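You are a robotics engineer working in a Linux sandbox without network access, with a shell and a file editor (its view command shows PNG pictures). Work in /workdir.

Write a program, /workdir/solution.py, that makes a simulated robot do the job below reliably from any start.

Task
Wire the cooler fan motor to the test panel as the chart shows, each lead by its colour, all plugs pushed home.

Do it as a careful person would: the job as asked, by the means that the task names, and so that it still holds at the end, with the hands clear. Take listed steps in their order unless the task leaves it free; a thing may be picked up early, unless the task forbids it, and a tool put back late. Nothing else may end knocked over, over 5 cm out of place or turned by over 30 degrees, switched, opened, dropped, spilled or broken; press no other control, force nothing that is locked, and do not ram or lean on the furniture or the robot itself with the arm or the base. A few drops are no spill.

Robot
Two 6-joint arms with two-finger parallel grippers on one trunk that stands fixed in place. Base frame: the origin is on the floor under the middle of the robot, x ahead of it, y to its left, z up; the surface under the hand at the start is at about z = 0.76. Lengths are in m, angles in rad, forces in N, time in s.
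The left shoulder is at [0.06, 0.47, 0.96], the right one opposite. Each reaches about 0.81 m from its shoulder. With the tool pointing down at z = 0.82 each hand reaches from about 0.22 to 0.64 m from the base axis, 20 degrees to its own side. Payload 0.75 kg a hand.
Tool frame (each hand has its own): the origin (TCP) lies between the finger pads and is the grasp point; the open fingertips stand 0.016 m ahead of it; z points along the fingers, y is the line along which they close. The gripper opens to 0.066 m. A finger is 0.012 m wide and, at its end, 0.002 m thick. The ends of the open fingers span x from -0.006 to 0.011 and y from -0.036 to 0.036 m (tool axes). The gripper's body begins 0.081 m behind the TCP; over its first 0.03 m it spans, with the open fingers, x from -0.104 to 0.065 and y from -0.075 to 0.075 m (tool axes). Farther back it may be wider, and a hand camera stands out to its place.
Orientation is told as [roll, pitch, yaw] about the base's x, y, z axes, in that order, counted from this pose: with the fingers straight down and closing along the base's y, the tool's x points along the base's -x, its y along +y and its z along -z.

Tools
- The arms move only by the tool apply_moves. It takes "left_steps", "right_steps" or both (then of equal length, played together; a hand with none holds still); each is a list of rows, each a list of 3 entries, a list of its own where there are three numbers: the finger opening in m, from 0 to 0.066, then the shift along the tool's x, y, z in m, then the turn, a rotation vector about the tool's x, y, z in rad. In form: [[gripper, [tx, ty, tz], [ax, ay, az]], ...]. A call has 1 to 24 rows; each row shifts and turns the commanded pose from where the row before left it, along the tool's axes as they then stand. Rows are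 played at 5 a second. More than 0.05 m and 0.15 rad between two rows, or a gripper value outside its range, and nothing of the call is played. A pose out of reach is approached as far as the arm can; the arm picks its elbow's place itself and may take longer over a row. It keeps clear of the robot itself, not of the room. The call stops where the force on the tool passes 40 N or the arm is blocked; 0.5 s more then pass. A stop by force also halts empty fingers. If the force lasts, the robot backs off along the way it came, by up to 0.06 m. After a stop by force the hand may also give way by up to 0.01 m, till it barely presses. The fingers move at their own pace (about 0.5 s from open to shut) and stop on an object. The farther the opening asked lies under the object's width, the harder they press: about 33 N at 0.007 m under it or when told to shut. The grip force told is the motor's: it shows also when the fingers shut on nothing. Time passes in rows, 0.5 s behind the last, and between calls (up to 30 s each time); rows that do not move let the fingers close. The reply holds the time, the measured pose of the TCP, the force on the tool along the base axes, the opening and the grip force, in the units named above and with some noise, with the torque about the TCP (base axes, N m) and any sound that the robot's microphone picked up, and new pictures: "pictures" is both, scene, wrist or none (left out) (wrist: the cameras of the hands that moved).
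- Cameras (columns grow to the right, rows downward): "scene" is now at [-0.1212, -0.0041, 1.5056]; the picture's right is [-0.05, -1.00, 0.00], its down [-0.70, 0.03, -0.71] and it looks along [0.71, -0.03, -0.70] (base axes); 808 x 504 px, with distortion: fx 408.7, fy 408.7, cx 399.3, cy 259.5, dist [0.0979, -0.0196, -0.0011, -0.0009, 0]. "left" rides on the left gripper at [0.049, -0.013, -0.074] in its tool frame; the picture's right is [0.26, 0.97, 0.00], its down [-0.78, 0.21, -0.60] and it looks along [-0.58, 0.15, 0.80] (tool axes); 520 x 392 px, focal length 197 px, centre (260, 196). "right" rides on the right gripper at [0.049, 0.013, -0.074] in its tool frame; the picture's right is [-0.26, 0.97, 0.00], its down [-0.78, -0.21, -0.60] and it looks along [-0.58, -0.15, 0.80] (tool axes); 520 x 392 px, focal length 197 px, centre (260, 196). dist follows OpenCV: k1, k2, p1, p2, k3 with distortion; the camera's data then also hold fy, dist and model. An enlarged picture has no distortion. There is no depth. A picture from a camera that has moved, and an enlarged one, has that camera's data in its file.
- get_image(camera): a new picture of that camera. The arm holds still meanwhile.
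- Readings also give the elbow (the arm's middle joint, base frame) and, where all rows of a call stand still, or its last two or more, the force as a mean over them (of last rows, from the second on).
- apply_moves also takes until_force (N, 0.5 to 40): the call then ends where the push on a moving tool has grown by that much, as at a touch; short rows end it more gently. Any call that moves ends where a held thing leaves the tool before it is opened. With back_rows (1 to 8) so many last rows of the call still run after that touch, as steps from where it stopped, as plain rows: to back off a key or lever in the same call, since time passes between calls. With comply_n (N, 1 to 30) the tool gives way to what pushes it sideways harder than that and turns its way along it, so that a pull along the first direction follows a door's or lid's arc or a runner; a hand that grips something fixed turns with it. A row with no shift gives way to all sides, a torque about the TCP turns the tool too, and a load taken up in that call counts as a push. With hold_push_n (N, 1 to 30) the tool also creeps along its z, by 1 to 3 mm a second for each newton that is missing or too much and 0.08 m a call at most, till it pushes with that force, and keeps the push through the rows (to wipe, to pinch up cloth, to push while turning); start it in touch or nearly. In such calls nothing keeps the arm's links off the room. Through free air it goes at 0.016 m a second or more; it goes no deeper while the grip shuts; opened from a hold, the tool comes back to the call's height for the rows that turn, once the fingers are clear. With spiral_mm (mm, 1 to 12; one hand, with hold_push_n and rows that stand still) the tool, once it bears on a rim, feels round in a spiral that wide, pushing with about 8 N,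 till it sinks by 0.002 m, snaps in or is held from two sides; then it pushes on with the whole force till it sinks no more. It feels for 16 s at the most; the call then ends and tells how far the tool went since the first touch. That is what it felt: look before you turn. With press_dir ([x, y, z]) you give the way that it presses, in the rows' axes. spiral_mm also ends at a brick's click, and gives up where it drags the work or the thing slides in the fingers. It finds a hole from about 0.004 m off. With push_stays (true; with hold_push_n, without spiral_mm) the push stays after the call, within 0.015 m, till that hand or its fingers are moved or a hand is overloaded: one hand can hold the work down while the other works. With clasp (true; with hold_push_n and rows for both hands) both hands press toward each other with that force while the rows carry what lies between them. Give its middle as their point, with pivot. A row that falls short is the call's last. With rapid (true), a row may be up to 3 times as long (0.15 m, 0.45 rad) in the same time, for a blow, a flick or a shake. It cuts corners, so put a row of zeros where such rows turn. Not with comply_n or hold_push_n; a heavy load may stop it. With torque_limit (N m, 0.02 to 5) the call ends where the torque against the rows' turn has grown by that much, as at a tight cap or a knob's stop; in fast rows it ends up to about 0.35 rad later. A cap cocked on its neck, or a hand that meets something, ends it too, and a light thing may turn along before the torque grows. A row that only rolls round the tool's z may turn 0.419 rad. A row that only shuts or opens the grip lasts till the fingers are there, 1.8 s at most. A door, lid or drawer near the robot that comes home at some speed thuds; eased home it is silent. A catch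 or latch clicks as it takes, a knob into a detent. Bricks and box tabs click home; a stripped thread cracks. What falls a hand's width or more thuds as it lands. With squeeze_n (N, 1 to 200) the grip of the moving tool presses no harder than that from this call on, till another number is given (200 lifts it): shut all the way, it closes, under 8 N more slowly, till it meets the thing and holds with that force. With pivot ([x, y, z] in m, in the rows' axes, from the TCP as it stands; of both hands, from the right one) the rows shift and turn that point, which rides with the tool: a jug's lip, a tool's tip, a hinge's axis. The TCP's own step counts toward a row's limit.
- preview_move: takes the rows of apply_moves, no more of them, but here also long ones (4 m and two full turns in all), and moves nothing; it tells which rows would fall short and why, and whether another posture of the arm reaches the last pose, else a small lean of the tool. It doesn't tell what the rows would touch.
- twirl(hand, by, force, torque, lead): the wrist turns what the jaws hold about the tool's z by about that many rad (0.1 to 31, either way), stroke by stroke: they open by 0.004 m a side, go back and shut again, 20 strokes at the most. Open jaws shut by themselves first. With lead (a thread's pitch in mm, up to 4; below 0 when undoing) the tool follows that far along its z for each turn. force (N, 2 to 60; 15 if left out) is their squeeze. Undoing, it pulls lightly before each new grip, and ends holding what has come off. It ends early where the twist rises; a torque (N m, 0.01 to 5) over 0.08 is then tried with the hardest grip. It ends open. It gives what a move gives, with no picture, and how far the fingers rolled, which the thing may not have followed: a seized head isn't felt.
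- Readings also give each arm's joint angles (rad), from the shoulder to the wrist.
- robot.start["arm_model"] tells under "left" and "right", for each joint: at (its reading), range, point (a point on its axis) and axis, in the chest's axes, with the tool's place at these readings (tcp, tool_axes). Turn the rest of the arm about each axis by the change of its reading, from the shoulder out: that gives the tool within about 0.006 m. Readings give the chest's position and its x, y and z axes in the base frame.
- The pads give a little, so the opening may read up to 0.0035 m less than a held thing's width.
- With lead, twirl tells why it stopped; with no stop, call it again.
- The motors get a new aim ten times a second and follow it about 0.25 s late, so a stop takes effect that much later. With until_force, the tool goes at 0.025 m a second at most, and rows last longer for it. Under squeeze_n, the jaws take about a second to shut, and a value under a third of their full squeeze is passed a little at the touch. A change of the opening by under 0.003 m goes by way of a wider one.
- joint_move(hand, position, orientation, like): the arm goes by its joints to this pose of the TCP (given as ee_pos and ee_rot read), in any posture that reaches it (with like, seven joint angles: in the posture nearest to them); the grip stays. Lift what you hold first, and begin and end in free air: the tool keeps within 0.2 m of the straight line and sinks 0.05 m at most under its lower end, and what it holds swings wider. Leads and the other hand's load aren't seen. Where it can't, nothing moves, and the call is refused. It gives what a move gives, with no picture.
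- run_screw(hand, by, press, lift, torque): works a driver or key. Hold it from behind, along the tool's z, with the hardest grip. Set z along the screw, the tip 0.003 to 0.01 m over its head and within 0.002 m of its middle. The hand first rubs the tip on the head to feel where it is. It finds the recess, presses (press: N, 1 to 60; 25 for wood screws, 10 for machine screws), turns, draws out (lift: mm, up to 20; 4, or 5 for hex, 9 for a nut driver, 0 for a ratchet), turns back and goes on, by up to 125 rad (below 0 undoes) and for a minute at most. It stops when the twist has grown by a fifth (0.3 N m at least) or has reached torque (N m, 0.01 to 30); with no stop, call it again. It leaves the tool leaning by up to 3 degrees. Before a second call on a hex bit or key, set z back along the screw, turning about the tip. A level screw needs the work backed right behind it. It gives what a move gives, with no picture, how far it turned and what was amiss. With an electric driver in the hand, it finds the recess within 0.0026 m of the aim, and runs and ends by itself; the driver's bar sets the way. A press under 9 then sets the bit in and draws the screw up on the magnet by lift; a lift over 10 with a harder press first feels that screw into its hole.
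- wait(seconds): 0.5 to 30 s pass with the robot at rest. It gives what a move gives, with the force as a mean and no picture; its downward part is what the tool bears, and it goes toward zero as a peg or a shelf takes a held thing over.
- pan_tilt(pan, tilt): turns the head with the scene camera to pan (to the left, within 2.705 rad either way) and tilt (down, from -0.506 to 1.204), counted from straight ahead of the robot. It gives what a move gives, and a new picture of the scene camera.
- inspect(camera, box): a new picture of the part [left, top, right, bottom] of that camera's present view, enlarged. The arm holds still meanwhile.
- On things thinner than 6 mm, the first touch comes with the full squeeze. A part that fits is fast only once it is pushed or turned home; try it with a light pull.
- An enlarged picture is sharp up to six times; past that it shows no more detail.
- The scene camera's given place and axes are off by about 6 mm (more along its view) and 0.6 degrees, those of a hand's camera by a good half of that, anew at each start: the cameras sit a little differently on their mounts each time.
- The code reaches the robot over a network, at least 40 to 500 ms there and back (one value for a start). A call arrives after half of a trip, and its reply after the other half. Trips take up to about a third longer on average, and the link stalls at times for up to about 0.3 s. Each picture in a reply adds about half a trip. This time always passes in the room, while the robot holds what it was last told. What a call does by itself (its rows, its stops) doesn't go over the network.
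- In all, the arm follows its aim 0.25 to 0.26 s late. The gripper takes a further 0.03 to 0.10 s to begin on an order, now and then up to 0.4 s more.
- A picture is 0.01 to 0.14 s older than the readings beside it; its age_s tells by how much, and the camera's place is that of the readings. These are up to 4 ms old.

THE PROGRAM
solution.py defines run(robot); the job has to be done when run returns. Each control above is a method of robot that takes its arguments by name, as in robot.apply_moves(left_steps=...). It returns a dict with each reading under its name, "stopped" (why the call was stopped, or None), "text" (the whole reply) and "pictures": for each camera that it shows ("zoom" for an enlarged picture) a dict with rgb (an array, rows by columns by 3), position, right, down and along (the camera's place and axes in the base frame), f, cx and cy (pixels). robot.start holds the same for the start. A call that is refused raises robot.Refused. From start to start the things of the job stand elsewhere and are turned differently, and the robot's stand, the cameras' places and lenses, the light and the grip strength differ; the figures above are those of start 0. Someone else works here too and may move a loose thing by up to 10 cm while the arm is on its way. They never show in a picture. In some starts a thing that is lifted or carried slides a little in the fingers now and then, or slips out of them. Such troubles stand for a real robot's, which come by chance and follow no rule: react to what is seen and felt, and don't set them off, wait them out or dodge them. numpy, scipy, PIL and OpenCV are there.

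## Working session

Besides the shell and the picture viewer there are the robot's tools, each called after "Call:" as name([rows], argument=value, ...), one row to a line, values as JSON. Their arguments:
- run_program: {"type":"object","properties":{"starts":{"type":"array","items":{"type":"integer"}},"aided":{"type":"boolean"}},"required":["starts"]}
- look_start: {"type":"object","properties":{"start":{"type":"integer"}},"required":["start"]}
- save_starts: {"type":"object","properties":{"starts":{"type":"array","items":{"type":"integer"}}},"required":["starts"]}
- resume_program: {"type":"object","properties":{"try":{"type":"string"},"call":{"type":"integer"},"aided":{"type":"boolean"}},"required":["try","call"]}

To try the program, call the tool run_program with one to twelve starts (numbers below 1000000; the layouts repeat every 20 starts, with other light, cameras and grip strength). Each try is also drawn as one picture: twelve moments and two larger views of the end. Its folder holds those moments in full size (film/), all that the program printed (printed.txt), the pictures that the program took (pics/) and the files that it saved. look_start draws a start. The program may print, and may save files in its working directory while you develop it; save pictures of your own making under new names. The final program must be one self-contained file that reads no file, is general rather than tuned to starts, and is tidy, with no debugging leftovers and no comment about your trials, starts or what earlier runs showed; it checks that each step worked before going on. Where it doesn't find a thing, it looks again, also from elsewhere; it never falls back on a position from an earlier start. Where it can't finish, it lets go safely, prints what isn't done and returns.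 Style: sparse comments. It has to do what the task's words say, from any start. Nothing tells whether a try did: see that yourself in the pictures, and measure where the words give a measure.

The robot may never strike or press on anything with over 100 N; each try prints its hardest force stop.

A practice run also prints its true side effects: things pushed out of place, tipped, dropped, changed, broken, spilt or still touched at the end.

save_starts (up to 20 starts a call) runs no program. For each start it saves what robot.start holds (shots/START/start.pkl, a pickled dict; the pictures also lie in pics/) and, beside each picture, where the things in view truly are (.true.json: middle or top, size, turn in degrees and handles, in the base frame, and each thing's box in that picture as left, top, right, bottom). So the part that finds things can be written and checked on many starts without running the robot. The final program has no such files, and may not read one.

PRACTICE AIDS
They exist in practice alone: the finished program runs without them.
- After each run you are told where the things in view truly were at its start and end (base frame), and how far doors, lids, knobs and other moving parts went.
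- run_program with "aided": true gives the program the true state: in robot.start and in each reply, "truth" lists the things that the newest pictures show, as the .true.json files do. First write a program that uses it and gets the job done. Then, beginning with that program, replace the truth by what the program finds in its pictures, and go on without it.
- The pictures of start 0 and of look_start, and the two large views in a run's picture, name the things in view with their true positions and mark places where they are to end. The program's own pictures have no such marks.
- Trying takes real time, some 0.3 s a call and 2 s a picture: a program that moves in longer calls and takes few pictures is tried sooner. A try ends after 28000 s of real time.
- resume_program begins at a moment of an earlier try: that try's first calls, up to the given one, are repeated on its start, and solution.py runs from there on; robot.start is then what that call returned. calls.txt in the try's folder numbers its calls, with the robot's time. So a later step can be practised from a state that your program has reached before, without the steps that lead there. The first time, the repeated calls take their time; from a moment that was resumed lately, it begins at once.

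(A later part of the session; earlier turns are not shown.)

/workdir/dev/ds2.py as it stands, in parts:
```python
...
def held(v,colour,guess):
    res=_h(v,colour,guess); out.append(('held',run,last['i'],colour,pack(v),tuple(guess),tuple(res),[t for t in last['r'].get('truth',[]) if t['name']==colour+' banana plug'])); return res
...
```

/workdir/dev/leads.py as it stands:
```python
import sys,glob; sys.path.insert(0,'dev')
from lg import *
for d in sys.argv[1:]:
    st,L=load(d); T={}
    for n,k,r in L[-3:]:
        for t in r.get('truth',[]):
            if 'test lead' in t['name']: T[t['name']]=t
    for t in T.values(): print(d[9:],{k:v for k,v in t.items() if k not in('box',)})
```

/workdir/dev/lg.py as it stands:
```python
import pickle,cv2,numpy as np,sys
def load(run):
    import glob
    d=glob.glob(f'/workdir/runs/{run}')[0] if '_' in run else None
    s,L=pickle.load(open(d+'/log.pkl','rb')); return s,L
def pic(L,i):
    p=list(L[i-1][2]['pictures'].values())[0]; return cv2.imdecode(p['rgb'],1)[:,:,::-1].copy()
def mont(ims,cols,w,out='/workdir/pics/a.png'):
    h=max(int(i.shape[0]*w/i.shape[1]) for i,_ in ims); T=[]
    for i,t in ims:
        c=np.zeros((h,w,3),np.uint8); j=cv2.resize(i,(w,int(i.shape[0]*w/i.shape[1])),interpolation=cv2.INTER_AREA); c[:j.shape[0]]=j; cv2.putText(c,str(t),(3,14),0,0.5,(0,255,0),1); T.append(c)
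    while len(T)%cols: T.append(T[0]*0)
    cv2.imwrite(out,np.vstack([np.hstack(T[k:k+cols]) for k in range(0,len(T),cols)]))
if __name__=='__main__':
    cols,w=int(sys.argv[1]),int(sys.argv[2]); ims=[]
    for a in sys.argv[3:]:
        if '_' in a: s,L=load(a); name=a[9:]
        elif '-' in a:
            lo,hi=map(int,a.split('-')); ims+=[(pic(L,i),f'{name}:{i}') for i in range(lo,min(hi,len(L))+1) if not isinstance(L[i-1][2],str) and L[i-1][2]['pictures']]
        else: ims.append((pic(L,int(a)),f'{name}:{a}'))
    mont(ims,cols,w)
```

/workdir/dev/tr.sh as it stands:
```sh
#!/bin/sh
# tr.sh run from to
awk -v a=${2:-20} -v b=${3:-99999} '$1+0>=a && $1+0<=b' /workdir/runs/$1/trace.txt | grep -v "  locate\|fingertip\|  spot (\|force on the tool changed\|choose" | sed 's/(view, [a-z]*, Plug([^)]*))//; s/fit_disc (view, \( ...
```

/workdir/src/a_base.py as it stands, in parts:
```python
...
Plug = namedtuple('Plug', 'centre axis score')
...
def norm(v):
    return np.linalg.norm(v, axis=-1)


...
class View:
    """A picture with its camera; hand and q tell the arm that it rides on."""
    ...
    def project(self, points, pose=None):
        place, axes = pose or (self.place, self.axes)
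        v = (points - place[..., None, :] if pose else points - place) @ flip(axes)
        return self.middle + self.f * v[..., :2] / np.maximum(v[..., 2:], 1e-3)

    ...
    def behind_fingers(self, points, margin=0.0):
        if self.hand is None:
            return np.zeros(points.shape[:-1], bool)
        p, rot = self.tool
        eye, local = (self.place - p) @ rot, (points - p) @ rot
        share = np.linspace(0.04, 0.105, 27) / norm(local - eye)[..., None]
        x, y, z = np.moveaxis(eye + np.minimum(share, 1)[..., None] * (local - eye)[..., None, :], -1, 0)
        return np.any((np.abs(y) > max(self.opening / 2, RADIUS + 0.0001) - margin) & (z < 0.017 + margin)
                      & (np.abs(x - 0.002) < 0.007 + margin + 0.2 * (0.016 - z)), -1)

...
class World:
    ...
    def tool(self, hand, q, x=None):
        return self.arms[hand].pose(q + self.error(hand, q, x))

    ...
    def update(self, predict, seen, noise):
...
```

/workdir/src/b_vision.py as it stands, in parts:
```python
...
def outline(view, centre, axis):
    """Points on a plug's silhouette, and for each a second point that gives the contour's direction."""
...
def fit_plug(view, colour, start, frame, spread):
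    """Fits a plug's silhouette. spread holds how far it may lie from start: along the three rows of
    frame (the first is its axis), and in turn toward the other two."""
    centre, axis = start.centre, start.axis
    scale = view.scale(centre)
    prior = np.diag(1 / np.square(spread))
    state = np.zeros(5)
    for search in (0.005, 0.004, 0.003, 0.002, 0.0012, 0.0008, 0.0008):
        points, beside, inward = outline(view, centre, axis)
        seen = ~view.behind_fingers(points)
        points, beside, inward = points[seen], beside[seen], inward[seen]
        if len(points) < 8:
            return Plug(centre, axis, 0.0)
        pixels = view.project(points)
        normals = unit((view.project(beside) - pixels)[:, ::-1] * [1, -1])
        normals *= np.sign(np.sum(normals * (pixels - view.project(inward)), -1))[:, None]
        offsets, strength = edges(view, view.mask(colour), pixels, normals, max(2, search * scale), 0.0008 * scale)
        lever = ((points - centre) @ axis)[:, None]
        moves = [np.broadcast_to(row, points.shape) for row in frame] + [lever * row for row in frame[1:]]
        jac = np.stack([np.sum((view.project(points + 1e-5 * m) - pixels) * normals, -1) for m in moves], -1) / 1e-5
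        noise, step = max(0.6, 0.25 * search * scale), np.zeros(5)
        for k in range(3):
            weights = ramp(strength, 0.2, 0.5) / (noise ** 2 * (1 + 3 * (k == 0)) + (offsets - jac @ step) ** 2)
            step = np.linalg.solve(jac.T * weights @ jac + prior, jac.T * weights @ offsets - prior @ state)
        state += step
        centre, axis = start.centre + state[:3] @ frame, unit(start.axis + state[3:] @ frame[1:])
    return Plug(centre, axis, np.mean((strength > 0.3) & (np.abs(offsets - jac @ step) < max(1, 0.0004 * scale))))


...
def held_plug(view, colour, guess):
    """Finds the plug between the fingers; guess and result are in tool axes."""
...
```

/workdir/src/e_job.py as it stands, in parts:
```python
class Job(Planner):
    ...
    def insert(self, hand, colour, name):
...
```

View /workdir/pics/a.png

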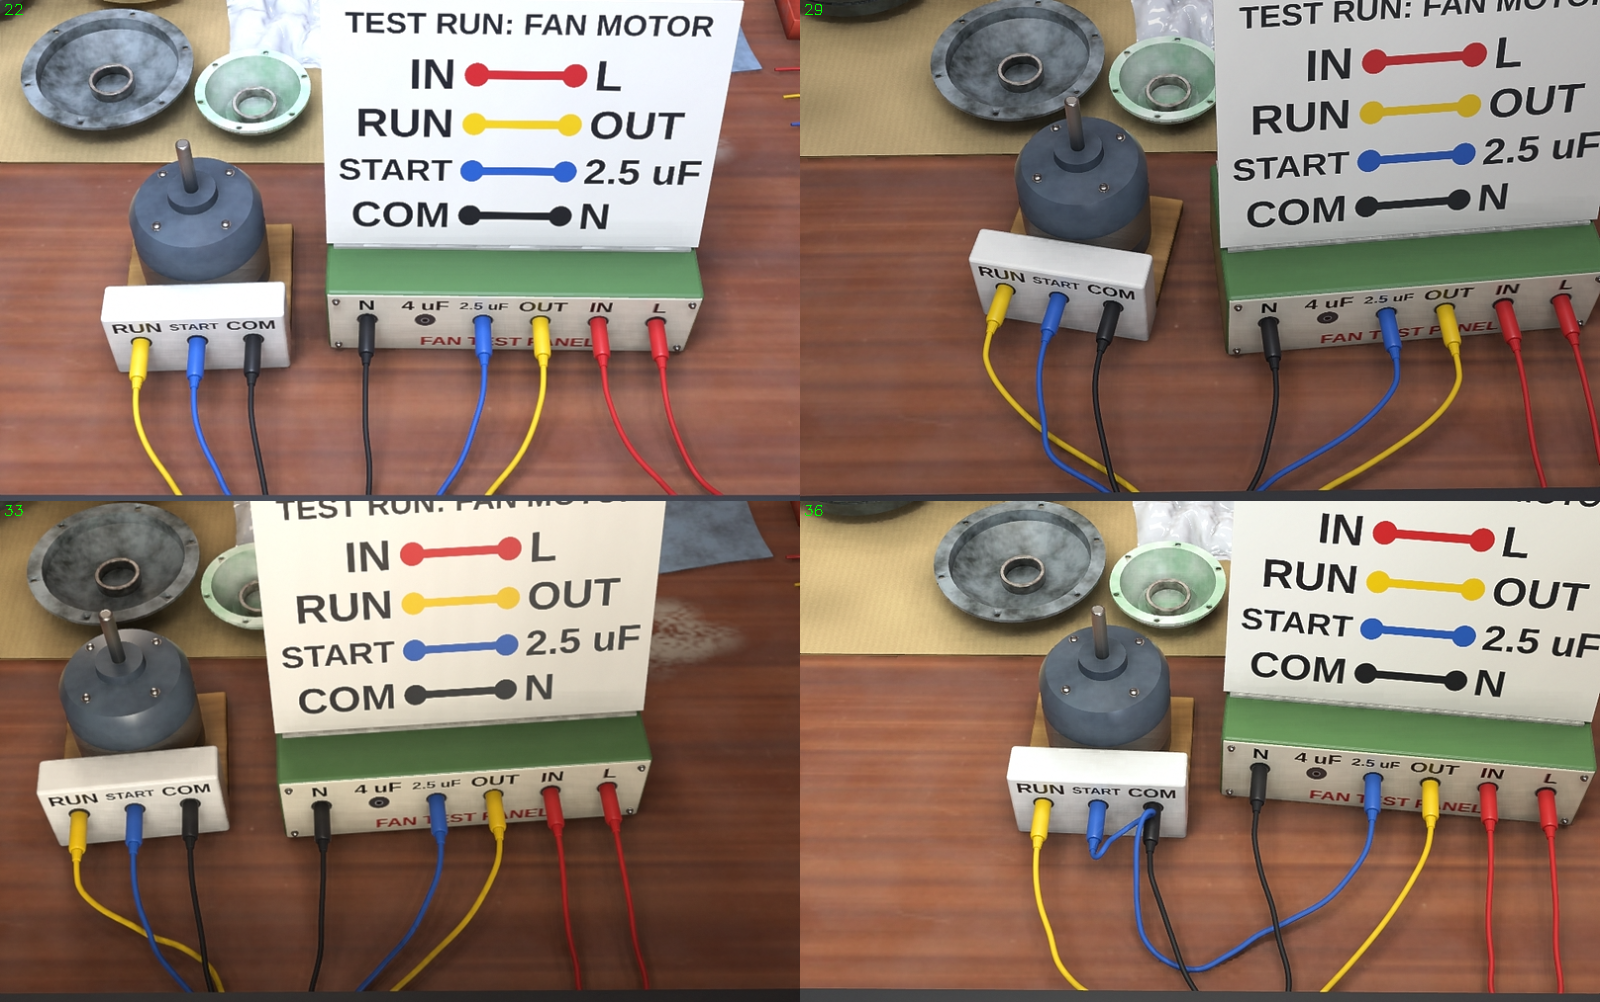

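```bash
cd /workdir; ls runs/015_start22 runs/015_start22/film; cat runs/015_start22/printed.txt; tail -5 runs/015_start22/calls.txt; python3 dev/leads.py 015_start22 015_start33 015_start29 015_start36
```

```text
runs/015_start22:
calls.txt
film
film.png
log.pkl
pics
printed.txt
solution.py
trace.txt

runs/015_start22/film:
00_0s.png
01_24s.png
02_51s.png
03_83s.png
04_105s.png
05_134s.png
06_170s.png
07_215s.png
08_273s.png
09_341s.png
10_428s.png
11_503s.png
360 498.9 s apply_moves
361 502.7 s apply_moves
362 502.8 s inspect
363 502.9 s inspect
364 503.1 s inspect
22 {'name': 'red test lead', 'centre': [0.228, -0.183, 0.795], 'corners': [[0.178, -0.193, 0.811], [0.186, -0.22, 0.794], [0.291, -0.187, 0.801], [0.292, -0.145, 0.802]], 'top_z': 0.811}
22 {'name': 'yellow test lead', 'centre': [0.197, 0.035, 0.761], 'corners': [[0.2, 0.144, 0.771], [0.224, -0.079, 0.783], [0.292, -0.103, 0.802], [0.273, 0.182, 0.802]], 'top_z': 0.802}
22 {'name': 'blue test lead', 'centre': [0.205, 0.037, 0.77], 'corners': [[0.157, 0.063, 0.743], [0.155, 0.007, 0.74], [0.293, -0.061, 0.802], [0.274, 0.142, 0.801]], 'top_z': 0.802}
22 {'name': 'black test lead', 'centre': [0.212, 0.054, 0.774], 'corners': [[0.16, 0.069, 0.751], [0.167, 0.024, 0.75], [0.293, 0.023, 0.802], [0.277, 0.102, 0.802]], 'top_z': 0.802}
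33 {'name': 'red test lead', 'centre': [0.245, -0.134, 0.785], 'corners': [[0.19, -0.124, 0.769], [0.194, -0.157, 0.769], [0.316, -0.15, 0.801], [0.312, -0.108, 0.801]], 'top_z': 0.801}
33 {'name': 'yellow test lead', 'centre': [0.222, 0.077, 0.776], 'corners': [[0.265, 0.221, 0.796], [0.246, -0.038, 0.791], [0.31, -0.066, 0.802], [0.294, 0.233, 0.802]], 'top_z': 0.802}
33 {'name': 'blue test lead', 'centre': [0.223, 0.085, 0.78], 'corners': [[0.179, 0.122, 0.768], [0.173, 0.059, 0.754], [0.307, -0.024, 0.802], [0.299, 0.194, 0.802]], 'top_z': 0.802}
33 {'name': 'black test lead', 'centre': [0.226, 0.101, 0.784], 'corners': [[0.171, 0.119, 0.769], [0.176, 0.076, 0.762], [0.301, 0.059, 0.802], [0.304, 0.154, 0.802]], 'top_z': 0.802}
29 {'name': 'red test lead', 'centre': [0.23, -0.245, 0.783], 'corners': [[0.175, -0.236, 0.766], [0.18, -0.268, 0.765], [0.3, -0.26, 0.801], [0.296, -0.219, 0.802]], 'top_z': 0.802}
29 {'name': 'yellow test lead', 'centre': [0.227, -0.011, 0.775], 'corners': [[0.247, -0.158, 0.796], [0.293, -0.177, 0.802], [0.315, 0.147, 0.802], [0.274, 0.136, 0.788]], 'top_z': 0.802}
29 {'name': 'blue test lead', 'centre': [0.228, 0.002, 0.787], 'corners': [[0.248, -0.116, 0.802], [0.29, -0.135, 0.802], [0.307, 0.108, 0.802], [0.223, 0.099, 0.794]], 'top_z': 0.803}
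29 {'name': 'black test lead', 'centre': [0.217, 0.014, 0.783], 'corners': [[0.168, -0.006, 0.762], [0.283, -0.051, 0.802], [0.299, 0.069, 0.802], [0.171, 0.041, 0.769]], 'top_z': 0.802}
36 {'name': 'red test lead', 'centre': [0.247, -0.227, 0.787], 'corners': [[0.191, -0.24, 0.773], [0.313, -0.254, 0.802], [0.318, -0.212, 0.802], [0.191, -0.21, 0.77]], 'top_z': 0.802}
36 {'name': 'yellow test lead', 'centre': [0.221, -0.022, 0.78], 'corners': [[0.2, 0.078, 0.796], [0.236, -0.121, 0.79], [0.321, -0.17, 0.802], [0.302, 0.111, 0.802]], 'top_z': 0.802}
36 {'name': 'blue test lead', 'centre': [0.275, -0.012, 0.79], 'corners': [[0.239, 0.029, 0.769], [0.281, -0.106, 0.791], [0.326, -0.128, 0.802], [0.3, 0.071, 0.802]], 'top_z': 0.823}
36 {'name': 'black test lead', 'centre': [0.244, -0.025, 0.781], 'corners': [[0.187, -0.019, 0.761], [0.198, -0.061, 0.768], [0.333, -0.045, 0.802], [0.299, 0.031, 0.802]], 'top_z': 0.802}
```

View /workdir/runs/015_start22/film.png

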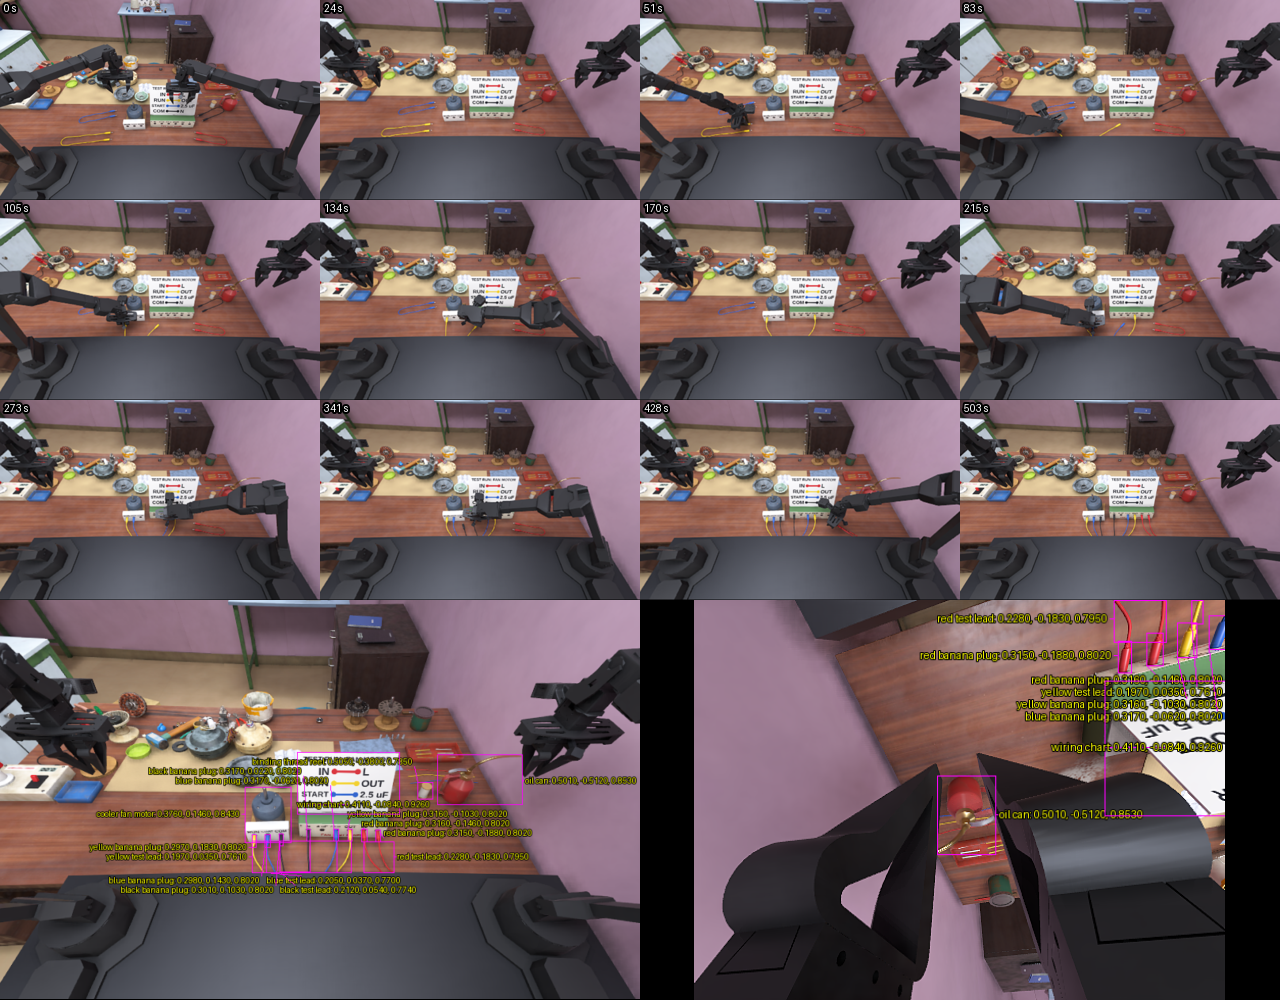

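```bash
cd /workdir; cat dev/ds2.py dev/g2.py dev/pu2.py dev/rp.py; ls dev/*.pkl; python3 dev/pu2.py 015 | head -90
```

```text
import sys; sys.path.insert(0,'/workdir/dev')
from rp import *
import numpy as np
run=sys.argv[1]; m=module(run); out=[]; last={}
def hook(m,job,i,n,k,r): last.update(i=i,r=r)
def pack(v): return dict(v.__dict__,image=v.image.astype(np.uint8),masks={})
_z=m.Job.zoom
def zoom(s,*a): last['v']=v=_z(s,*a); return v
m.Job.zoom=zoom
_s=m.Job.spot
def spot(s,hand,colour,plug,reach):
    res=None
    try: res=_s(s,hand,colour,plug,reach); return res
    finally: out.append(('spot',run,last['i'],colour,pack(last['v']),tuple(plug),res and tuple(res),[t for t in last['r'].get('truth',[]) if t['name']==colour+' banana plug']))
m.Job.spot=spot
_h=m.held_plug
def held(v,colour,guess):
    res=_h(v,colour,guess); out.append(('held',run,last['i'],colour,pack(v),tuple(guess),tuple(res),[t for t in last['r'].get('truth',[]) if t['name']==colour+' banana plug'])); return res
m.held_plug=held
replay(run,hook,m=m)
pickle.dump(out,open(f'/workdir/dev/ds_{run}.pkl','wb')); print(run,len(out))
import sys,pickle,glob,time; import numpy as np
exec(''.join(open('src/'+f).read() for f in ('a_base.py','b_vision.py')))
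def unpack(d):
    v=View.__new__(View); v.__dict__=dict(d,image=d['image'].astype(np.float32),masks={}); return v
for f in sorted(glob.glob('dev/ds_*.pkl')):
    o=[];o2=[];prev=None
    for kind,run,i,colour,v,guess,res,T in pickle.load(open(f,'rb')):
        if res is None: continue
        v=unpack(v); res=Plug(*res); guess=Plug(*guess)
        if kind=='spot':
            t=min(T,key=lambda t:norm(np.array(t['centre'])-res.centre)); p=propped(v,colour,res); e=np.degrees(-np.arcsin(p.axis[2]))
            if abs(e-90+t['tilt'])>3: o.append('%s%d:%d/%.0f(%.2f>%.2f)'%(colour[:3],i,90-t['tilt'],e,res.score,p.score))
        elif colour=='black':
            t=min(T,key=lambda t:norm(np.array(t['centre'])-v.tool[0])); g=guess if guess.score==1 or prev is None else prev
            p=held_plug(v,colour,g); prev=p
            o2.append('%d:%d/%.0f(%.2f>%.2f)'%(i,90-t['tilt'],np.degrees(-np.arcsin((v.tool[1]@p.axis)[2])),res.score,p.score))
    print(f[11:-4],' '.join(o),'\n   held',' '.join(o2))
import sys,re,glob,numpy as np
out=[]
for f in sorted(glob.glob('/workdir/runs/%s*/trace.txt'%sys.argv[1])):
    buf=[];o=[]
    for l in open(f):
        m=re.search(r'tip \[(.*?)\] F \[(.*?)\] \[(.*?)\]',l)
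        if m: buf.append(([float(x) for x in m[1].split()],[float(x) for x in m[2].split()],m[3][:3]))
        elif '  push (' in l:
            m=re.search(r'push \((\w)\w+, ([^,]+), ([^,]+),.*-> (\w)',l); k=buf[:-1]
            if k and k[-1][0][0]>6:
                idle=np.median([b[1][0] for b in k if b[0][0]<5] or [0]); peak=idle-min(b[1][0] for b in k); j=k[-2]
                o.append('%s%s r%+d t%s F%.0f (%.0f,%.0f,%.0f)%s'%(m[1],m[2][:3],round(np.degrees(float(m[3]))/10),k[0][2],peak,*j[0],'' if m[4]=='T' else ' FAIL'))
            buf=[]
    print(f.split('/')[3][9:],' | '.join(o))
import sys; sys.path.insert(0,'/workdir/dev')
from lg import *
import glob, types
class End(BaseException): pass
class Replay:
    class Refused(Exception): pass
    def __init__(s,run,hook=None,upto=10**9):
        s.start,s.L=load(run); s.i=0; s.hook=hook; s.upto=upto
    def __getattr__(s,name):
        def call(**k):
            if s.i>=min(len(s.L),s.upto): raise End
            n,kk,r=s.L[s.i]; s.i+=1
            if n!=name: print('replay diverged at',s.i,n,name); raise End
            if isinstance(r,str): raise s.Refused(r)
            r=dict(r,pictures={c:dict(p,rgb=cv2.imdecode(p['rgb'],1)) for c,p in r.get('pictures',{}).items()})
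            if s.hook: s.hook(s.i,n,kk,r)
            return r
        return call
def module(run):
    m=types.ModuleType('sol'); path=f'/workdir/runs/{run}/solution.py' if '_' in run else run
    exec(compile(open(path).read(),path,'exec'),m.__dict__); return m
def replay(run,hook=None,upto=10**9,m=None):
    m=m or module(run); R=Replay(run,None,upto); m.REC[0]=rec=m.Recorder(R); job=m.Job(rec)
    if hook: R.hook=lambda i,n,k,r: hook(m,job,i,n,k,r)
    try: job.work()
    except End: pass
    except Exception as e: print('ended',repr(e))
    return m,job,R
dev/cal.pkl
dev/ds_014_start12.pkl
dev/ds_014_start13.pkl
dev/ds_014_start2.pkl
dev/ds_014_start6.pkl
dev/ds_014_start8.pkl
dev/held.pkl
dev/lying.pkl
21 lRUN r+0 t92 F12 (12,0,-1) | rOUT r+0 t90 F11 (12,-0,-1) | lSTA r+0 t91 F11 (11,-0,1) | r2.5 r+0 t90 F10 (11,0,-0) | rN r+2 t91 F10 (11,-0,1) | rN r+1 t89 F11 (12,-0,-2) | rIN r-1 t92 F9 (11,0,-0) | rL r+4 t90 F11 (11,1,-0)
22 lRUN r+0 t92 F10 (11,0,1) | rOUT r+0 t90 F10 (12,0,-0) | lSTA r+0 t92 F10 (10,0,-1) | r2.5 r+0 t90 F11 (11,0,-0) | rN r+1 t87 F17 (13,1,-1) | lCOM r+0 t90 F10 (11,-0,0) | rIN r+0 t90 F10 (11,0,0) | rL r+0 t91 F10 (10,0,-0)
26 lRUN r+0 t92 F10 (11,0,0) | rOUT r+0 t91 F12 (13,2,1) | lSTA r+0 t91 F10 (10,-1,-0) | r2.5 r+0 t88 F9 (14,2,1) | rN r+2 t92 F10 (12,0,-1)
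29 lRUN r+0 t89 F13 (13,0,1) | lOUT r-4 t89 F10 (11,1,1) | lSTA r+0 t89 F12 (11,0,1) | r2.5 r+0 t91 F9 (12,0,-1) | rN r+1 t89 F12 (16,-0,-2) | lCOM r+1 t85 F20 (14,-0,1) | rIN r+0 t92 F10 (11,-0,-0) | rL r+0 t92 F10 (12,0,0)
33 lRUN r+0 t91 F9 (10,-1,2) | lOUT r-2 t93 F13 (9,-1,-0) | lSTA r+0 t90 F11 (12,-1,0) | l2.5 r-1 t92 F10 (9,-1,0) | rN r+2 t90 F12 (13,1,0) | lCOM r+0 t90 F10 (11,-1,-0) | rIN r+0 t91 F10 (10,1,-0) | rL r+0 t91 F11 (13,1,0)
36 lRUN r+0 t91 F10 (10,-0,-0) | rOUT r+0 t89 F10 (13,-0,-1) | lSTA r+0 t90 F11 (11,0,-0) | r2.5 r+0 t90 F9 (13,-1,-1) | rN r-3 t86 F18 (15,-2,-2) FAIL | rN r-3 t86 F15 (16,-2,-3) FAIL | rN r-3 t87 F16 (16,1,-0) FAIL | rN r-3 t87 F16 (17,0,0) FAIL | rN r-3 t87 F14 (17,-0,-2) FAIL | rN r-3 t86 F18 (18,-0,-1) FAIL | rN r+1 t90 F11 (12,-1,-2) | rCOM r+1 t90 F15 (11,-1,2) FAIL | rN r+1 t89 F10 (13,-0,-2) | rCOM r+2 t90 F14 (12,-1,-1) | rIN r-1 t92 F13 (13,-0,-1) | rL r+0 t90 F11 (12,-0,-1)
```

```bash
cd /workdir; for s in 21 22 26 29 33 36; do echo 015_start$s; done | xargs -P2 -n1 python3 dev/ds2.py 2>&1 | tail -12
cat > dev/g3.py <<'E'
import sys,pickle,glob,time; import numpy as np
exec(''.join(open('src/'+f).read() for f in ('a_base.py','b_vision.py')))
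def unpack(d):
    v=View.__new__(View); v.__dict__=dict(d,image=d['image'].astype(np.float32),masks={}); return v
for f in sorted(glob.glob('dev/ds_015*.pkl')):
    o=[]
    for kind,run,i,colour,v,guess,res,T in pickle.load(open(f,'rb')):
        if kind!='held' or colour!=sys.argv[1] or not T: continue
        v=unpack(v); res=Plug(*res); guess=Plug(*guess)
        if guess.score==0: prior=guess; o.append('\n  ')
        t=min(T,key=lambda t:norm(np.array(t['centre'])-v.tool[0])); d=lambda p:np.degrees(-np.arcsin((v.tool[1]@p.axis)[2]))-(90-t['tilt'])
        o.append('%d:%.0f/%.0f(%.2f)'%(i,d(prior),d(res),res.score))
    print(f[11:-4],' '.join(o))
E
python3 dev/g3.py black; python3 dev/g3.py blue
```

```text
015_start21 43
the yellow plug sits badly in the fingers
the plug cannot be brought to N as it is held
the black plug did not go into COM
ended Setback('the left arm did not get through')
015_start26 36
015_start29 40
015_start33 43
the black plug did not go into N
the black plug sits badly in the fingers
the black plug is not where it was seen
015_start36 68
start21 
   204:1/1(0.57) 220:8/4(0.74) 222:8/2(0.79) 232:8/1(0.80) 234:8/1(0.81) 
   265:-3/-2(0.77) 280:-3/-1(0.76) 282:-3/-1(1.00) 
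   312:-5/-5(0.71)
start22 
   216:1/-1(0.65) 231:3/-1(0.96) 233:4/-3(0.89) 
   265:-0/-1(0.72) 270:0/-0(0.73) 272:-0/-0(0.74)
start26 
   212:2/-6(0.64) 
   228:-0/-1(0.91) 243:2/2(0.69) 245:2/2(0.69) 
   274:0/-0(0.58) 279:0/-0(0.58) 281:0/-1(0.47)
start29 
   188:1/1(0.87) 203:-0/-1(0.93) 205:-0/-1(0.86) 
   235:1/-6(0.92) 240:1/-5(0.89) 242:1/-5(1.00)
start33 
   216:2/1(0.62) 231:3/1(0.66) 233:2/0(0.70) 
   263:1/1(0.66) 268:1/0(0.72) 270:1/0(0.72)
start36 
   201:2/-5(0.81) 216:3/-3(0.76) 218:3/-3(0.70) 240:3/-3(0.74) 242:3/-3(0.79) 265:5/-2(0.69) 267:5/-3(0.79) 288:5/-3(0.77) 290:5/-3(0.76) 313:5/-3(0.77) 315:5/-4(0.74) 321:6/-3(0.71) 323:6/-3(0.74) 344:4/-4(0.77) 346:4/-5(0.74) 
   382:-1/-1(0.70) 387:-1/-0(0.86) 389:-1/0(0.76) 
   417:2/1(0.38) 
   423:-12/1(0.58) 425:-12/0(0.73) 446:-13/10(0.83) 
   464:-1/-1(0.82) 479:-1/-2(0.74) 481:-1/-0(0.76) 
   520:2/-0(0.84) 525:1/-0(0.79) 527:1/-1(0.79)
start21 
   118:2/1(0.97) 134:4/2(1.00) 136:4/2(1.00) 
   167:-1/-1(0.94) 172:-0/-1(0.72) 174:2/1(0.75)
start22 
   131:1/0(1.00) 147:9/4(1.00) 149:8/2(1.00) 
   177:1/0(0.93) 182:1/0(0.78) 184:1/0(0.76)
start26 
   130:0/-0(1.00) 146:-1/0(0.97) 148:-1/1(1.00) 
   176:5/-2(0.76) 181:5/-2(0.72) 183:5/-2(0.68)
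start29 
   105:0/-0(1.00) 121:0/-1(1.00) 123:0/-1(1.00) 
   152:4/-0(1.00) 157:5/-0(0.82) 159:5/0(0.81)
start33 
   133:-1/-1(0.97) 149:-1/-0(1.00) 151:-0/0(1.00) 
   179:-0/2(0.88) 185:-0/2(1.00) 187:0/3(1.00)
start36 
   117:0/-0(0.97) 133:-1/-1(1.00) 135:-0/0(1.00) 
   164:-1/-0(0.92) 169:-1/-0(0.85) 171:-1/-0(1.00)
```

```bash
cd /workdir; dev/tr.sh 015_start36 216 240; dev/tr.sh 015_start29 242 262; dev/tr.sh 015_start22 336 360;  python3 - <<'E'
import sys; sys.path.insert(0,'dev')
from lg import *
st,L=load('015_start21')
for i,(n,k,r) in enumerate(L):
    if not isinstance(r,str) and r.get('heard'): print(i+1,repr(r['heard']))
print(L[-1][2].keys()); print([r['text'] for n,k,r in L if n=='apply_moves'][50])
E
```

```text
 216 held_plug -> Plug([-3. -0.4 17.9],[-0.94 0. 0.34],0.76)
 216 disc [0.3348 -0.064 0.802 ] 0.0080) -> ([0.3347 -0.0632 0.8022], 0.7750)
 218 held_plug -> Plug([-3.5 -0.6 18.5],[-0.94 0.01 0.34],0.70)
 218 disc [0.3348 -0.0637 0.802 ] 0.0040) -> ([0.3348 -0.0635 0.8019], 0.6250)
 220 tip [-6. 1.6 -0.5] F [-3.6 -10.8 1. ] [86]
 221 tip [-3.1 0.6 -0.3] F [-2.6 -7.3 2.1] [86]
 222 tip [-0.4 -1.4 -0.3] F [-3.6 -6.5 1. ] [86]
 223 tip [1.9 0.8 1.2] F [-3.9 -10.3 1.3] [86]
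 224 tip [3.5 -0.6 0.7] F [-3.9 -6. 1.5] [86]
 225 tip [6. -1.7 0.2] F [-5.5 -10. 1.5] [86]
 226 tip [7.2 -0.7 -1.4] F [-6.5 -11.9 1.8] [86]
 227 tip [9.2 -1.1 -1.7] F [-7.4 -12.3 1.2] [86]
 228 tip [9.9 -1.1 -1.8] F [-8.5 -14.2 1. ] [86]
 229 tip [12. -1.4 -2. ] F [-9.9 -11.5 2.1] [86]
 230 tip [12.5 -1.3 -2. ] F [-12. -13.4 2.9] [85]
 231 tip [12.7 -1.4 -1.9] F [-9.2 -2.7 2.3] [86]
 232 tip [12.9 -1.5 -2.1] F [-13. -4.3 1.7] [86]
 233 tip [13.7 -1.7 -2.1] F [-16.9 -8. 2.8] [86]
 234 tip [14.5 -1.5 -2. ] F [-21.4 -14.9 1.6] [85]
 235 tip [14.8 -1.6 -2.1] F [-20.5 -10.1 0.9] [85]
 236 tip [18.7 0. -2.1] F [-17.1 -5.3 -5.8] [85]
 237 tip [19.7 1.2 -1.6] F [-2.3 -6.9 1.2] [85]
 237 push (right, N, -0.5236, 0.0003) -> False
 240 held_plug -> Plug([-3.6 -0.6 18. ],[-0.95 0.02 0.33],0.74)
 240 disc [0.3348 -0.0637 0.802 ] 0.0080) -> ([0.3346 -0.0593 0.8042], 0.4500)
 242 held_plug -> Plug([-0. 0.7 12. ],[-0.98 -0.03 0.18],1.00)
 242 disc [0.3257 0.0671 0.802 ] 0.0040) -> ([0.3257 0.0671 0.8019], 0.5000)
 244 tip [-4.4 -0.1 0.6] F [-5.4 8. 1.4] [85]
 245 tip [-2.6 -0. 0. ] F [-6.5 7.3 1.3] [85]
 246 tip [-0.9 0.1 0.5] F [-5.1 7.3 1.3] [85]
 247 tip [1.9 0.2 -0. ] F [-7.3 7.5 1.8] [85]
 248 tip [1.9 -0.2 -0.1] F [-7.4 10. 1.2] [85]
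 249 tip [2.3 -1.2 -0.1] F [-6.6 2.8 3.3] [85]
 250 tip [4.6 -1.2 2.1] F [-6.8 3. 0.9] [85]
 251 tip [6. -1. 2.] F [-9.6 6.1 2.5] [85]
 252 tip [7.6 -1.2 2. ] F [-10.9 6.1 2.4] [85]
 253 tip [8.7 -1. 1.8] F [-12.9 7.5 4.4] [85]
 254 tip [9. -0.9 1.8] F [-14.3 5.5 6.3] [85]
 255 tip [9.7 -1. 1.8] F [-19.5 8.5 6.1] [85]
 256 tip [10.4 -0.5 1.7] F [-19.2 7.2 7.5] [85]
 257 tip [11. -0.4 1.5] F [-23.4 9. 6.7] [85]
 258 tip [11.3 -0.3 1.5] F [-22.2 7.4 6.8] [85]
 259 tip [13.6 -0. 1.2] F [-22. 5.2 4.6] [86]
 260 ! None snap 
 260 tip [15.6 -0. 1. ] F [-26.1 8.9 5.2] [86]
 261 tip [15.6 -1.4 0.8] F [5.9 -8.4 2.8] [87]
 261 push (left, COM, 0.1745, 0.0003) -> True
 338 held_plug -> Plug([1.6 -0. 11. ],[-0.9 0. 0.44],1.00)
 338 > insert (right, red, L)
 338 approach (right, L) -> (0.0000, [1.2653 0.1885 2.2988 -1.0348 0.7476 2.0879])
 340 PEEK waiting tcp (280,-188,93) yaw -1 tilt 38 (316,-146,42|90|47)
 341 sight (view, 1) -> {}
 343 held_plug -> Plug([1.4 0.1 10.4],[-0.9 -0. 0.44],1.00)
 343 disc [0.3297 -0.1882 0.802 ] 0.0080) -> ([0.3297 -0.1883 0.8025], 0.5500)
 345 held_plug -> Plug([1.3 0.2 10.5],[-0.89 -0. 0.45],0.97)
 345 disc [0.3299 -0.1882 0.802 ] 0.0040) -> ([0.3299 -0.1881 0.8019], 0.5000)
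 347 tip [-4.9 0.5 -0. ] F [-2.6 -4.3 3.1] [91]
 348 tip [-2.1 -0.1 -0.4] F [-2. -4.4 0.7] [91]
 349 tip [-0.2 -1. -0.2] F [-2.3 -4.7 0.6] [91]
 350 tip [1.8 0. 1. ] F [-3.2 -4.2 0.8] [91]
 351 tip [3.7 0.2 -0. ] F [-5.9 -5.8 4.1] [91]
 352 tip [4.8 0.4 0.1] F [-6. -7.3 4.5] [91]
 353 tip [7.4 0.4 -0.2] F [-6.4 -5.6 3.7] [91]
 354 tip [9. 0.5 -0.1] F [-9.6 -8.1 6.9] [91]
 355 tip [9.5 0.4 -0.3] F [-10.6 -6.7 6.6] [91]
 356 tip [10. 0.5 -0.2] F [-12.5 -6.3 7.7] [91]
 357 ! None snap 
 357 tip [13.2 0.3 -0.2] F [-12. -6.4 4.7] [91]
 358 tip [13.6 0.3 0. ] F [-5.9 -5.2 6.4] [91]
 358 push (right, L, 0.0000, 0.0003) -> True
 360 > look ()
65 'snap'
103 'snap'
152 'snap'
187 'snap'
249 'snap'
264 'pop'
296 'snap'
361 'snap'
397 'snap'
dict_keys(['stopped', 'text', '2.86 times; it has an f, cx and cy of its own', 'truth', 'pictures'])
clock: 137.3
left_ee_pos: [0.287, 0.4446, 1.1025]
left_ee_rot: [-0.028, 0.016, -0.028]
left_force: [-1.4, -0.6, 0.6]
left_moment: [0.03, -0.07, -0.01]
left_gripper_width: 0.0199
left_gripper_force: 0.0
left_joint angles: [0.086, -0.412, 0.0, 1.838, 0.03, 1.731, 0.063]
left_elbow: [-0.0026, 0.4748, 1.259]
right_ee_pos: [0.3186, -0.1849, 0.8464]
right_ee_rot: [0.052, -0.515, -0.194]
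right_force: [2.2, 6.8, -2.9]
right_moment: [-0.14, 0.02, -0.19]
right_gripper_width: 0.0101
right_gripper_force: 32.7
right_joint angles: [1.072, 0.237, 0.0, 2.145, -0.784, 0.696, 1.85]
right_elbow: [0.1222, -0.356, 1.2377]
right joints allow a turn about the tool's z of: [1.222, -4.887]
chest position: [-0.0003, -0.0002, 0.96]
chest axes: [[1.0, 0.0, 0.0], [0.0, 1.0, 0.0], [0.0, 0.0, 1.0]]
head pan, tilt: [0.0, 0.902]
```

```bash
cd /workdir; cat > dev/g4.py <<'E'
import sys,pickle,glob,time; import numpy as np
sys.path.insert(0,'dev')
from lg import mont
exec(''.join(open('src/'+f).read() for f in ('a_base.py','b_vision.py')))
def unpack(d):
    v=View.__new__(View); v.__dict__=dict(d,image=d['image'].astype(np.float32),masks={}); return v
ims=[]
for a in sys.argv[1:]:
    r,n=a.split(':')
    for kind,run,i,colour,v,guess,res,T in pickle.load(open('dev/ds_015_start%s.pkl'%r,'rb')):
        if kind=='held' and i==int(n):
            v=unpack(v); res=Plug(*res); p,rot=v.tool
            im=np.clip(255*(v.image/255)**0.6,0,255).astype(np.uint8)[:,:,::-1].copy()
            pts=outline(v,p+rot@res.centre,rot@res.axis)[0]; hid=v.behind_fingers(pts)
            for (x,y),h in zip(v.project(pts),hid): cv2.circle(im,(int(x),int(y)),1,(0,0,255) if h else (0,255,0),-1)
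            print(im.shape); ims.append((im,a))
mont(ims,3,520)
E
python3 dev/g4.py 29:235 29:242 36:201 36:218 26:212 22:233
```

```text
(392, 520, 3)
(392, 520, 3)
(392, 520, 3)
(392, 520, 3)
(392, 520, 3)
(392, 520, 3)
```

View /workdir/pics/a.png

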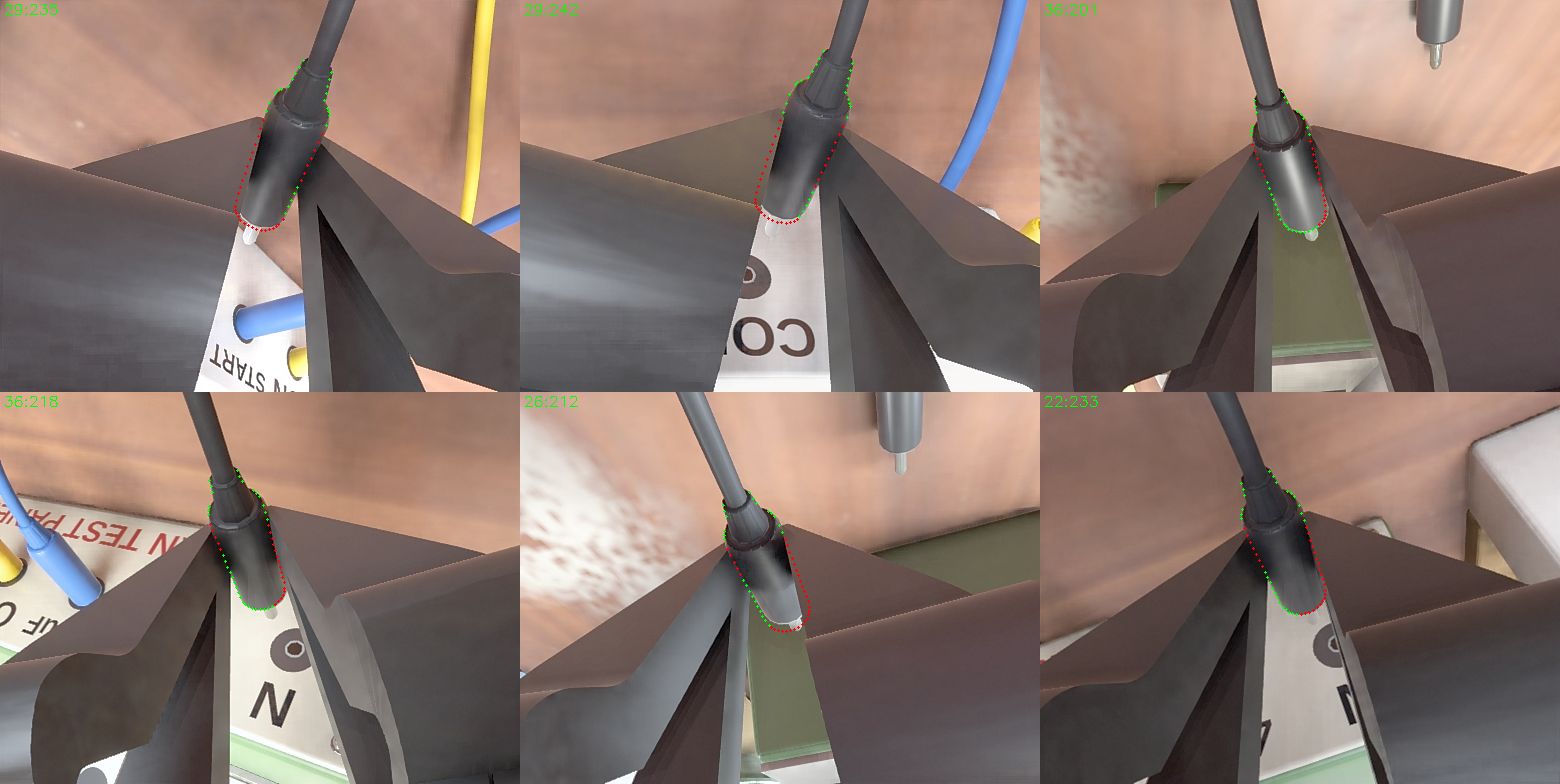

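```bash
cd /workdir; cat > dev/g5.py <<'E'
import sys,pickle,glob,time; import numpy as np
src=''.join(open('src/'+f).read() for f in ('a_base.py','b_vision.py'))
variants={
 'base':[],
 'w0.1':[("0.2 * (0.016 - z)","0.1 * (0.016 - z)")],
 'w0':[("0.2 * (0.016 - z)","0.0 * (0.016 - z)")],
 'all':[("""        points, beside, inward = points[seen], beside[seen], inward[seen]
""","""        use = seen | (colour in ('grey', 'dark'))
        points, beside, inward, seen = points[use], beside[use], inward[use], seen[use]
"""),("return Plug(centre, axis, np.mean((strength > 0.3) & (np.abs(offsets - jac @ step) < max(1, 0.0004 * scale))))",
"good = (strength > 0.3) & (np.abs(offsets - jac @ step) < max(1, 0.0004 * scale))\n    return Plug(centre, axis, good.sum() / max(8, (good | seen).sum()))")],
}
for name in sys.argv[2:]:
    s=src
    for part in name.split('+'):
        for a,b in variants[part]: assert a in s,a; s=s.replace(a,b)
    G={}; exec(s,G); globals().update({k:v for k,v in G.items() if not k.startswith('__')})
    def unpack(d):
        v=View.__new__(View); v.__dict__=dict(d,image=d['image'].astype(np.float32),masks={}); return v
    E=[];o=[]
    for f in sorted(glob.glob('dev/ds_01*.pkl')):
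        for kind,run,i,colour,v,guess,res,T in pickle.load(open(f,'rb')):
            if kind!='held' or colour not in sys.argv[1] or not T: continue
            v=unpack(v); guess=Plug(*guess)
            if guess.score in (0,) or (guess.score==1 and '014' in f and guess.centre[1]==0): held=guess; o.append('|')
            t=min(T,key=lambda t:norm(np.array(t['centre'])-v.tool[0]))
            if norm(np.array(t['centre'])-v.tool[0])>0.03: continue
            fit=held_plug(v,colour,held)
            if fit.score>max(0.5,min(held.score-0.15,0.7)): held=fit
            e=np.degrees(-np.arcsin((v.tool[1]@held.axis)[2]))-(90-t['tilt']); E.append(e); o.append('%.0f'%e)
    E=np.array(E); print(name,len(E),'mean %.1f med|e| %.1f >2.5: %d >4: %d'%(E.mean(),np.median(abs(E)),(abs(E)>2.5).sum(),(abs(E)>4).sum()),' '.join(o) if sys.argv[1]=='black' else '')
E
(python3 dev/g5.py black base w0.1 w0 all > /tmp/o1 2>&1 &  python3 dev/g5.py blue,red,yellow base w0.1 > /tmp/o2 2>&1; wait); cat /tmp/o1 /tmp/o2
```

```text
Still running in the background as job /tmp/bash_jobs.1000/6f719c9ce867 (pid 5857).
```

```bash
cd /workdir; cat /tmp/o1 /tmp/o2; rm -rf src_015; cp -r src src_015; cat dev/ed.py dev/fk.py dev/fake.py
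```

```text
base 204 mean 0.8 med|e| 0.7 >2.5: 11 >4: 4 
w0.1 204 mean 0.9 med|e| 0.8 >2.5: 13 >4: 7 
def sub(f,a,b):
    f='/workdir/'+f; s=open(f).read(); assert s.count(a)==1,(f,a,s.count(a)); open(f,'w').write(s.replace(a,b))
def cut(f,a,b,new):
    f='/workdir/'+f; s=open(f).read(); i=s.index(a); j=s.index(b,i) if b else len(s); open(f,'w').write(s[:i]+new+s[j:])
A,B,C,D,E='src/a_base.py','src/b_vision.py','src/c_motion.py','src/d_plan.py','src/e_job.py'
import sys,pickle,time,json,glob; import numpy as np
src=open('dev/fake.py').read(); exec(src[:src.index("n=int(sys.argv[1])")])
Rig.FRICTION=Rig.FRICTION*0.01
class T:
    def may_be_filled(s,p): return np.zeros(p.shape[:-1],bool)
    leads={}
def peek(s,h,c,tag):
    p,rot=s.tool(h); O.append('%s(%d,%d,%d y%d t%d)'%(tag[:2],*(1e3*(p-[0,0,.76])),np.degrees(bearing(rot@[-1,0,1])),np.degrees(np.arccos(-rot[2,2]))))
Job.peek=peek
for n in map(int,sys.argv[1:]):
    F=Fake(n); REC[0]=rec=Recorder(F); J=Job(rec); J.table=T(); J.located=True; TT={}; PL={c:[] for c in CHART}
    for f in glob.glob(f'shots/{n}/pics/*true.json'):
        for t in json.load(open(f))['things']: TT[(t['name'],tuple(t['centre']))]=t
    for (nm,c),t in TT.items():
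        for u,nn,dep in(('panel','fan test panel',0.0625),('motor','cooler fan motor',0.065)):
            if nm==nn: yaw=np.radians(t['yaw']+90); J.world.reset(u,[*(np.array(c)-dep*heading(yaw))[:2],yaw])
        if 'banana' in nm:
            col=nm.split()[0]; ax=heading(np.radians(t['yaw']+(-90 if col in('yellow','blue') else 90))); PL[col].append(Plug(np.array(c)-0.002*ax,ax,1))
    for h in HANDS: J.park(h)
    for c in CHART:
        O=[]; plan=J.choose(c,PL[c]); h=plan.hand; p,rot=grasp_pose(plan.plug.centre,bearing(plan.plug.axis)+plan.skew,plan.tilt)
        F.q[h]=J.solve(h,p+0.045*UP,rot); J.state=F.reply(); J.held[h]=usual_hold(plan.tilt); J.opening[h]=0; F.w[h]=0.0101; F.path=[]; J.state=F.reply()
        try:
            J.hang(h,c,plan.socket,0); roll,q=J.approach(h,plan.socket); J.travel(h,q,pace=0.7,berth=0.02); peek(J,h,c,'wa')
        except Setback as e: O.append(str(e))
        C=np.array([(J.clearance(h,q,w),J.leeway(h,q,w),J.arms[h].slack(q)) for h,q,w in F.path])
        print(n,c[:3],h[0],'%.1f'%plan.cost,plan.socket,' '.join(O),'min %.3f %.3f %.2f'%tuple(C.min(0)),'z %d'%(1e3*max(J.arms[h].pose(q)[0][2]-.76 for h,q,w in F.path[-12:])),flush=True)
        J.held[h]=None; J.seated|=set(CHART[c]); F.q[h]=J.rest(h); J.state=F.reply()
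"""Kinematic stand-in with perfect perception, to shake out errors in the motion logic."""
import sys,pickle,time,json,glob; import numpy as np
exec(open('solution.py').read())
class Fake:
    replay=True
    class Refused(Exception): pass
    def __init__(s,n):
        s.start=pickle.load(open(f'shots/{n}/start.pkl','rb')); s.arms={h:Arm(s.start,h) for h in HANDS}
        s.q={h:s.arms[h].at.copy() for h in HANDS}; s.w={h:0.066 for h in HANDS}; s.t=0; s.path=[]
    def reply(s,stopped=None,**k):
        r=dict(stopped=stopped,text='',pictures={},**k)
        for h in HANDS:
            p,R=s.arms[h].pose(s.q[h]); r[h+'_ee_pos']=p; r[h+'_ee_rot']=Rotation.from_matrix(R@DOWNWARD).as_euler('xyz'); r[h+'_joint angles']=np.insert(s.q[h],2,0); r[h+'_gripper_width']=s.w[h]
        return r
    def apply_moves(s,**k):
        for h in HANDS:
            rows=k.get(h+'_steps',[]); assert len(rows)<=24
            for g,t,a in rows:
                assert norm(np.array(t))<=0.05 and norm(np.array(a))<=0.15
                p,R=s.arms[h].pose(s.q[h]); p=p+R@t; R=R@spin(a); s.q[h]=s.arms[h].nearest(p,R,s.q[h]); s.w[h]=max(g,0.0101); s.t+=0.2; s.path.append((h,s.q[h],s.w[h]))
                if 'until_force' in k and p[2]<0.779: return s.reply('touch')
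        s.t+=0.8
        return s.reply(heard='snap' if 'hold_push_n' in k else None)
n=int(sys.argv[1]); F=Fake(n); TT={}
for f in glob.glob(f'shots/{n}/pics/*true.json'):
    for t in json.load(open(f))['things']: TT[(t['name'],tuple(t['centre']))]=t
PL={c:[] for c in CHART}; POSE={}
for (nm,c),t in TT.items():
    for u,nn,dep in(('panel','fan test panel',0.0625),('motor','cooler fan motor',0.065)):
        if nm==nn: yaw=np.radians(t['yaw']+90); POSE[u]=[*(np.array(c)-dep*heading(yaw))[:2],yaw]
    if 'banana' in nm:
        col=nm.split()[0]; ax=heading(np.radians(t['yaw']+(-90 if col in('yellow','blue') else 90))); PL[col].append(Plug(np.array(c)-0.002*ax,ax,1))
class T(TableMap):
    def __init__(s,job):
        xs, ys = (np.arange(a, b, s.CELL) for a, b in zip(s.LOW, s.HIGH)); s.grid = np.stack(np.meshgrid(xs, ys, TABLE + 0.002, indexing='ij'), -1)[:, :, 0]
        s.bare=(s.grid[...,0]>max(0.21,POSE['panel'][0]-0.17)); s.leads={'red':~np.ones_like(s.bare)}
    def may_be_filled(s,p): return np.zeros(p.shape[:-1],bool)
def look(s):
    for h in HANDS: s.park(h)
    for u in POSE: s.world.reset(u,POSE[u])
    s.located=True; s.table=T(s); J[0]=s
J=[None]
Job.look=look; Job.glance=lambda s,h:None; Job.sight=lambda s,v,l:{k:0 for k in OWNER}; fingertip=lambda v,s:(0,0,0); World.settle=lambda s,v:v
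Job.loose_plugs=lambda s,c,v:list(PL[c])
def spot(s,h,c,p,r):
    PL[c]=[x for x in PL[c] if x is not p]; return p
Job.spot=spot; Job.examine=lambda s,h,c:None
def aim(s,hand,colour,name,roll,gap,reach): s.line(hand,*s.facing(name,s.held[hand],roll,gap)); return True
Job.aim=aim
_d=Job.dangle; _h=Job.hang; LAST=[0]
def dangle(s,h,p,l): LAST[0]=p; _d(s,h,p,l); TRACE.append('      q %s'%s.joints(h))
def hang(s,c,plan,plugs): _h(s,c,plan,plugs); PL[c]=[Plug(flat(LAST[0],0.7657),unit(flat(LAST[0]-s.mouth(plan.socket))),1)]
Job.dangle=dangle; Job.hang=hang; Rig.FRICTION=Rig.FRICTION*0.01
t=time.time(); run(F)
if len(sys.argv)>2: print('\n'.join(x for x in TRACE if any(k in x for k in('choose','dangle',' q ','approach','SETB'))))
j=J[0]; j.seated=set(); C=np.array([(j.clearance(h,q,w,close=True),j.leeway(h,q,w),j.arms[h].slack(q),abs(q[4])) for h,q,w in F.path])
print(n,'sim %.0f s cpu %.0f'%(F.t,time.time()-t),'calls',len(REC[0].log),'min clear,leeway,slack,q5',C.min(0),C.argmin(0),len(C))
```

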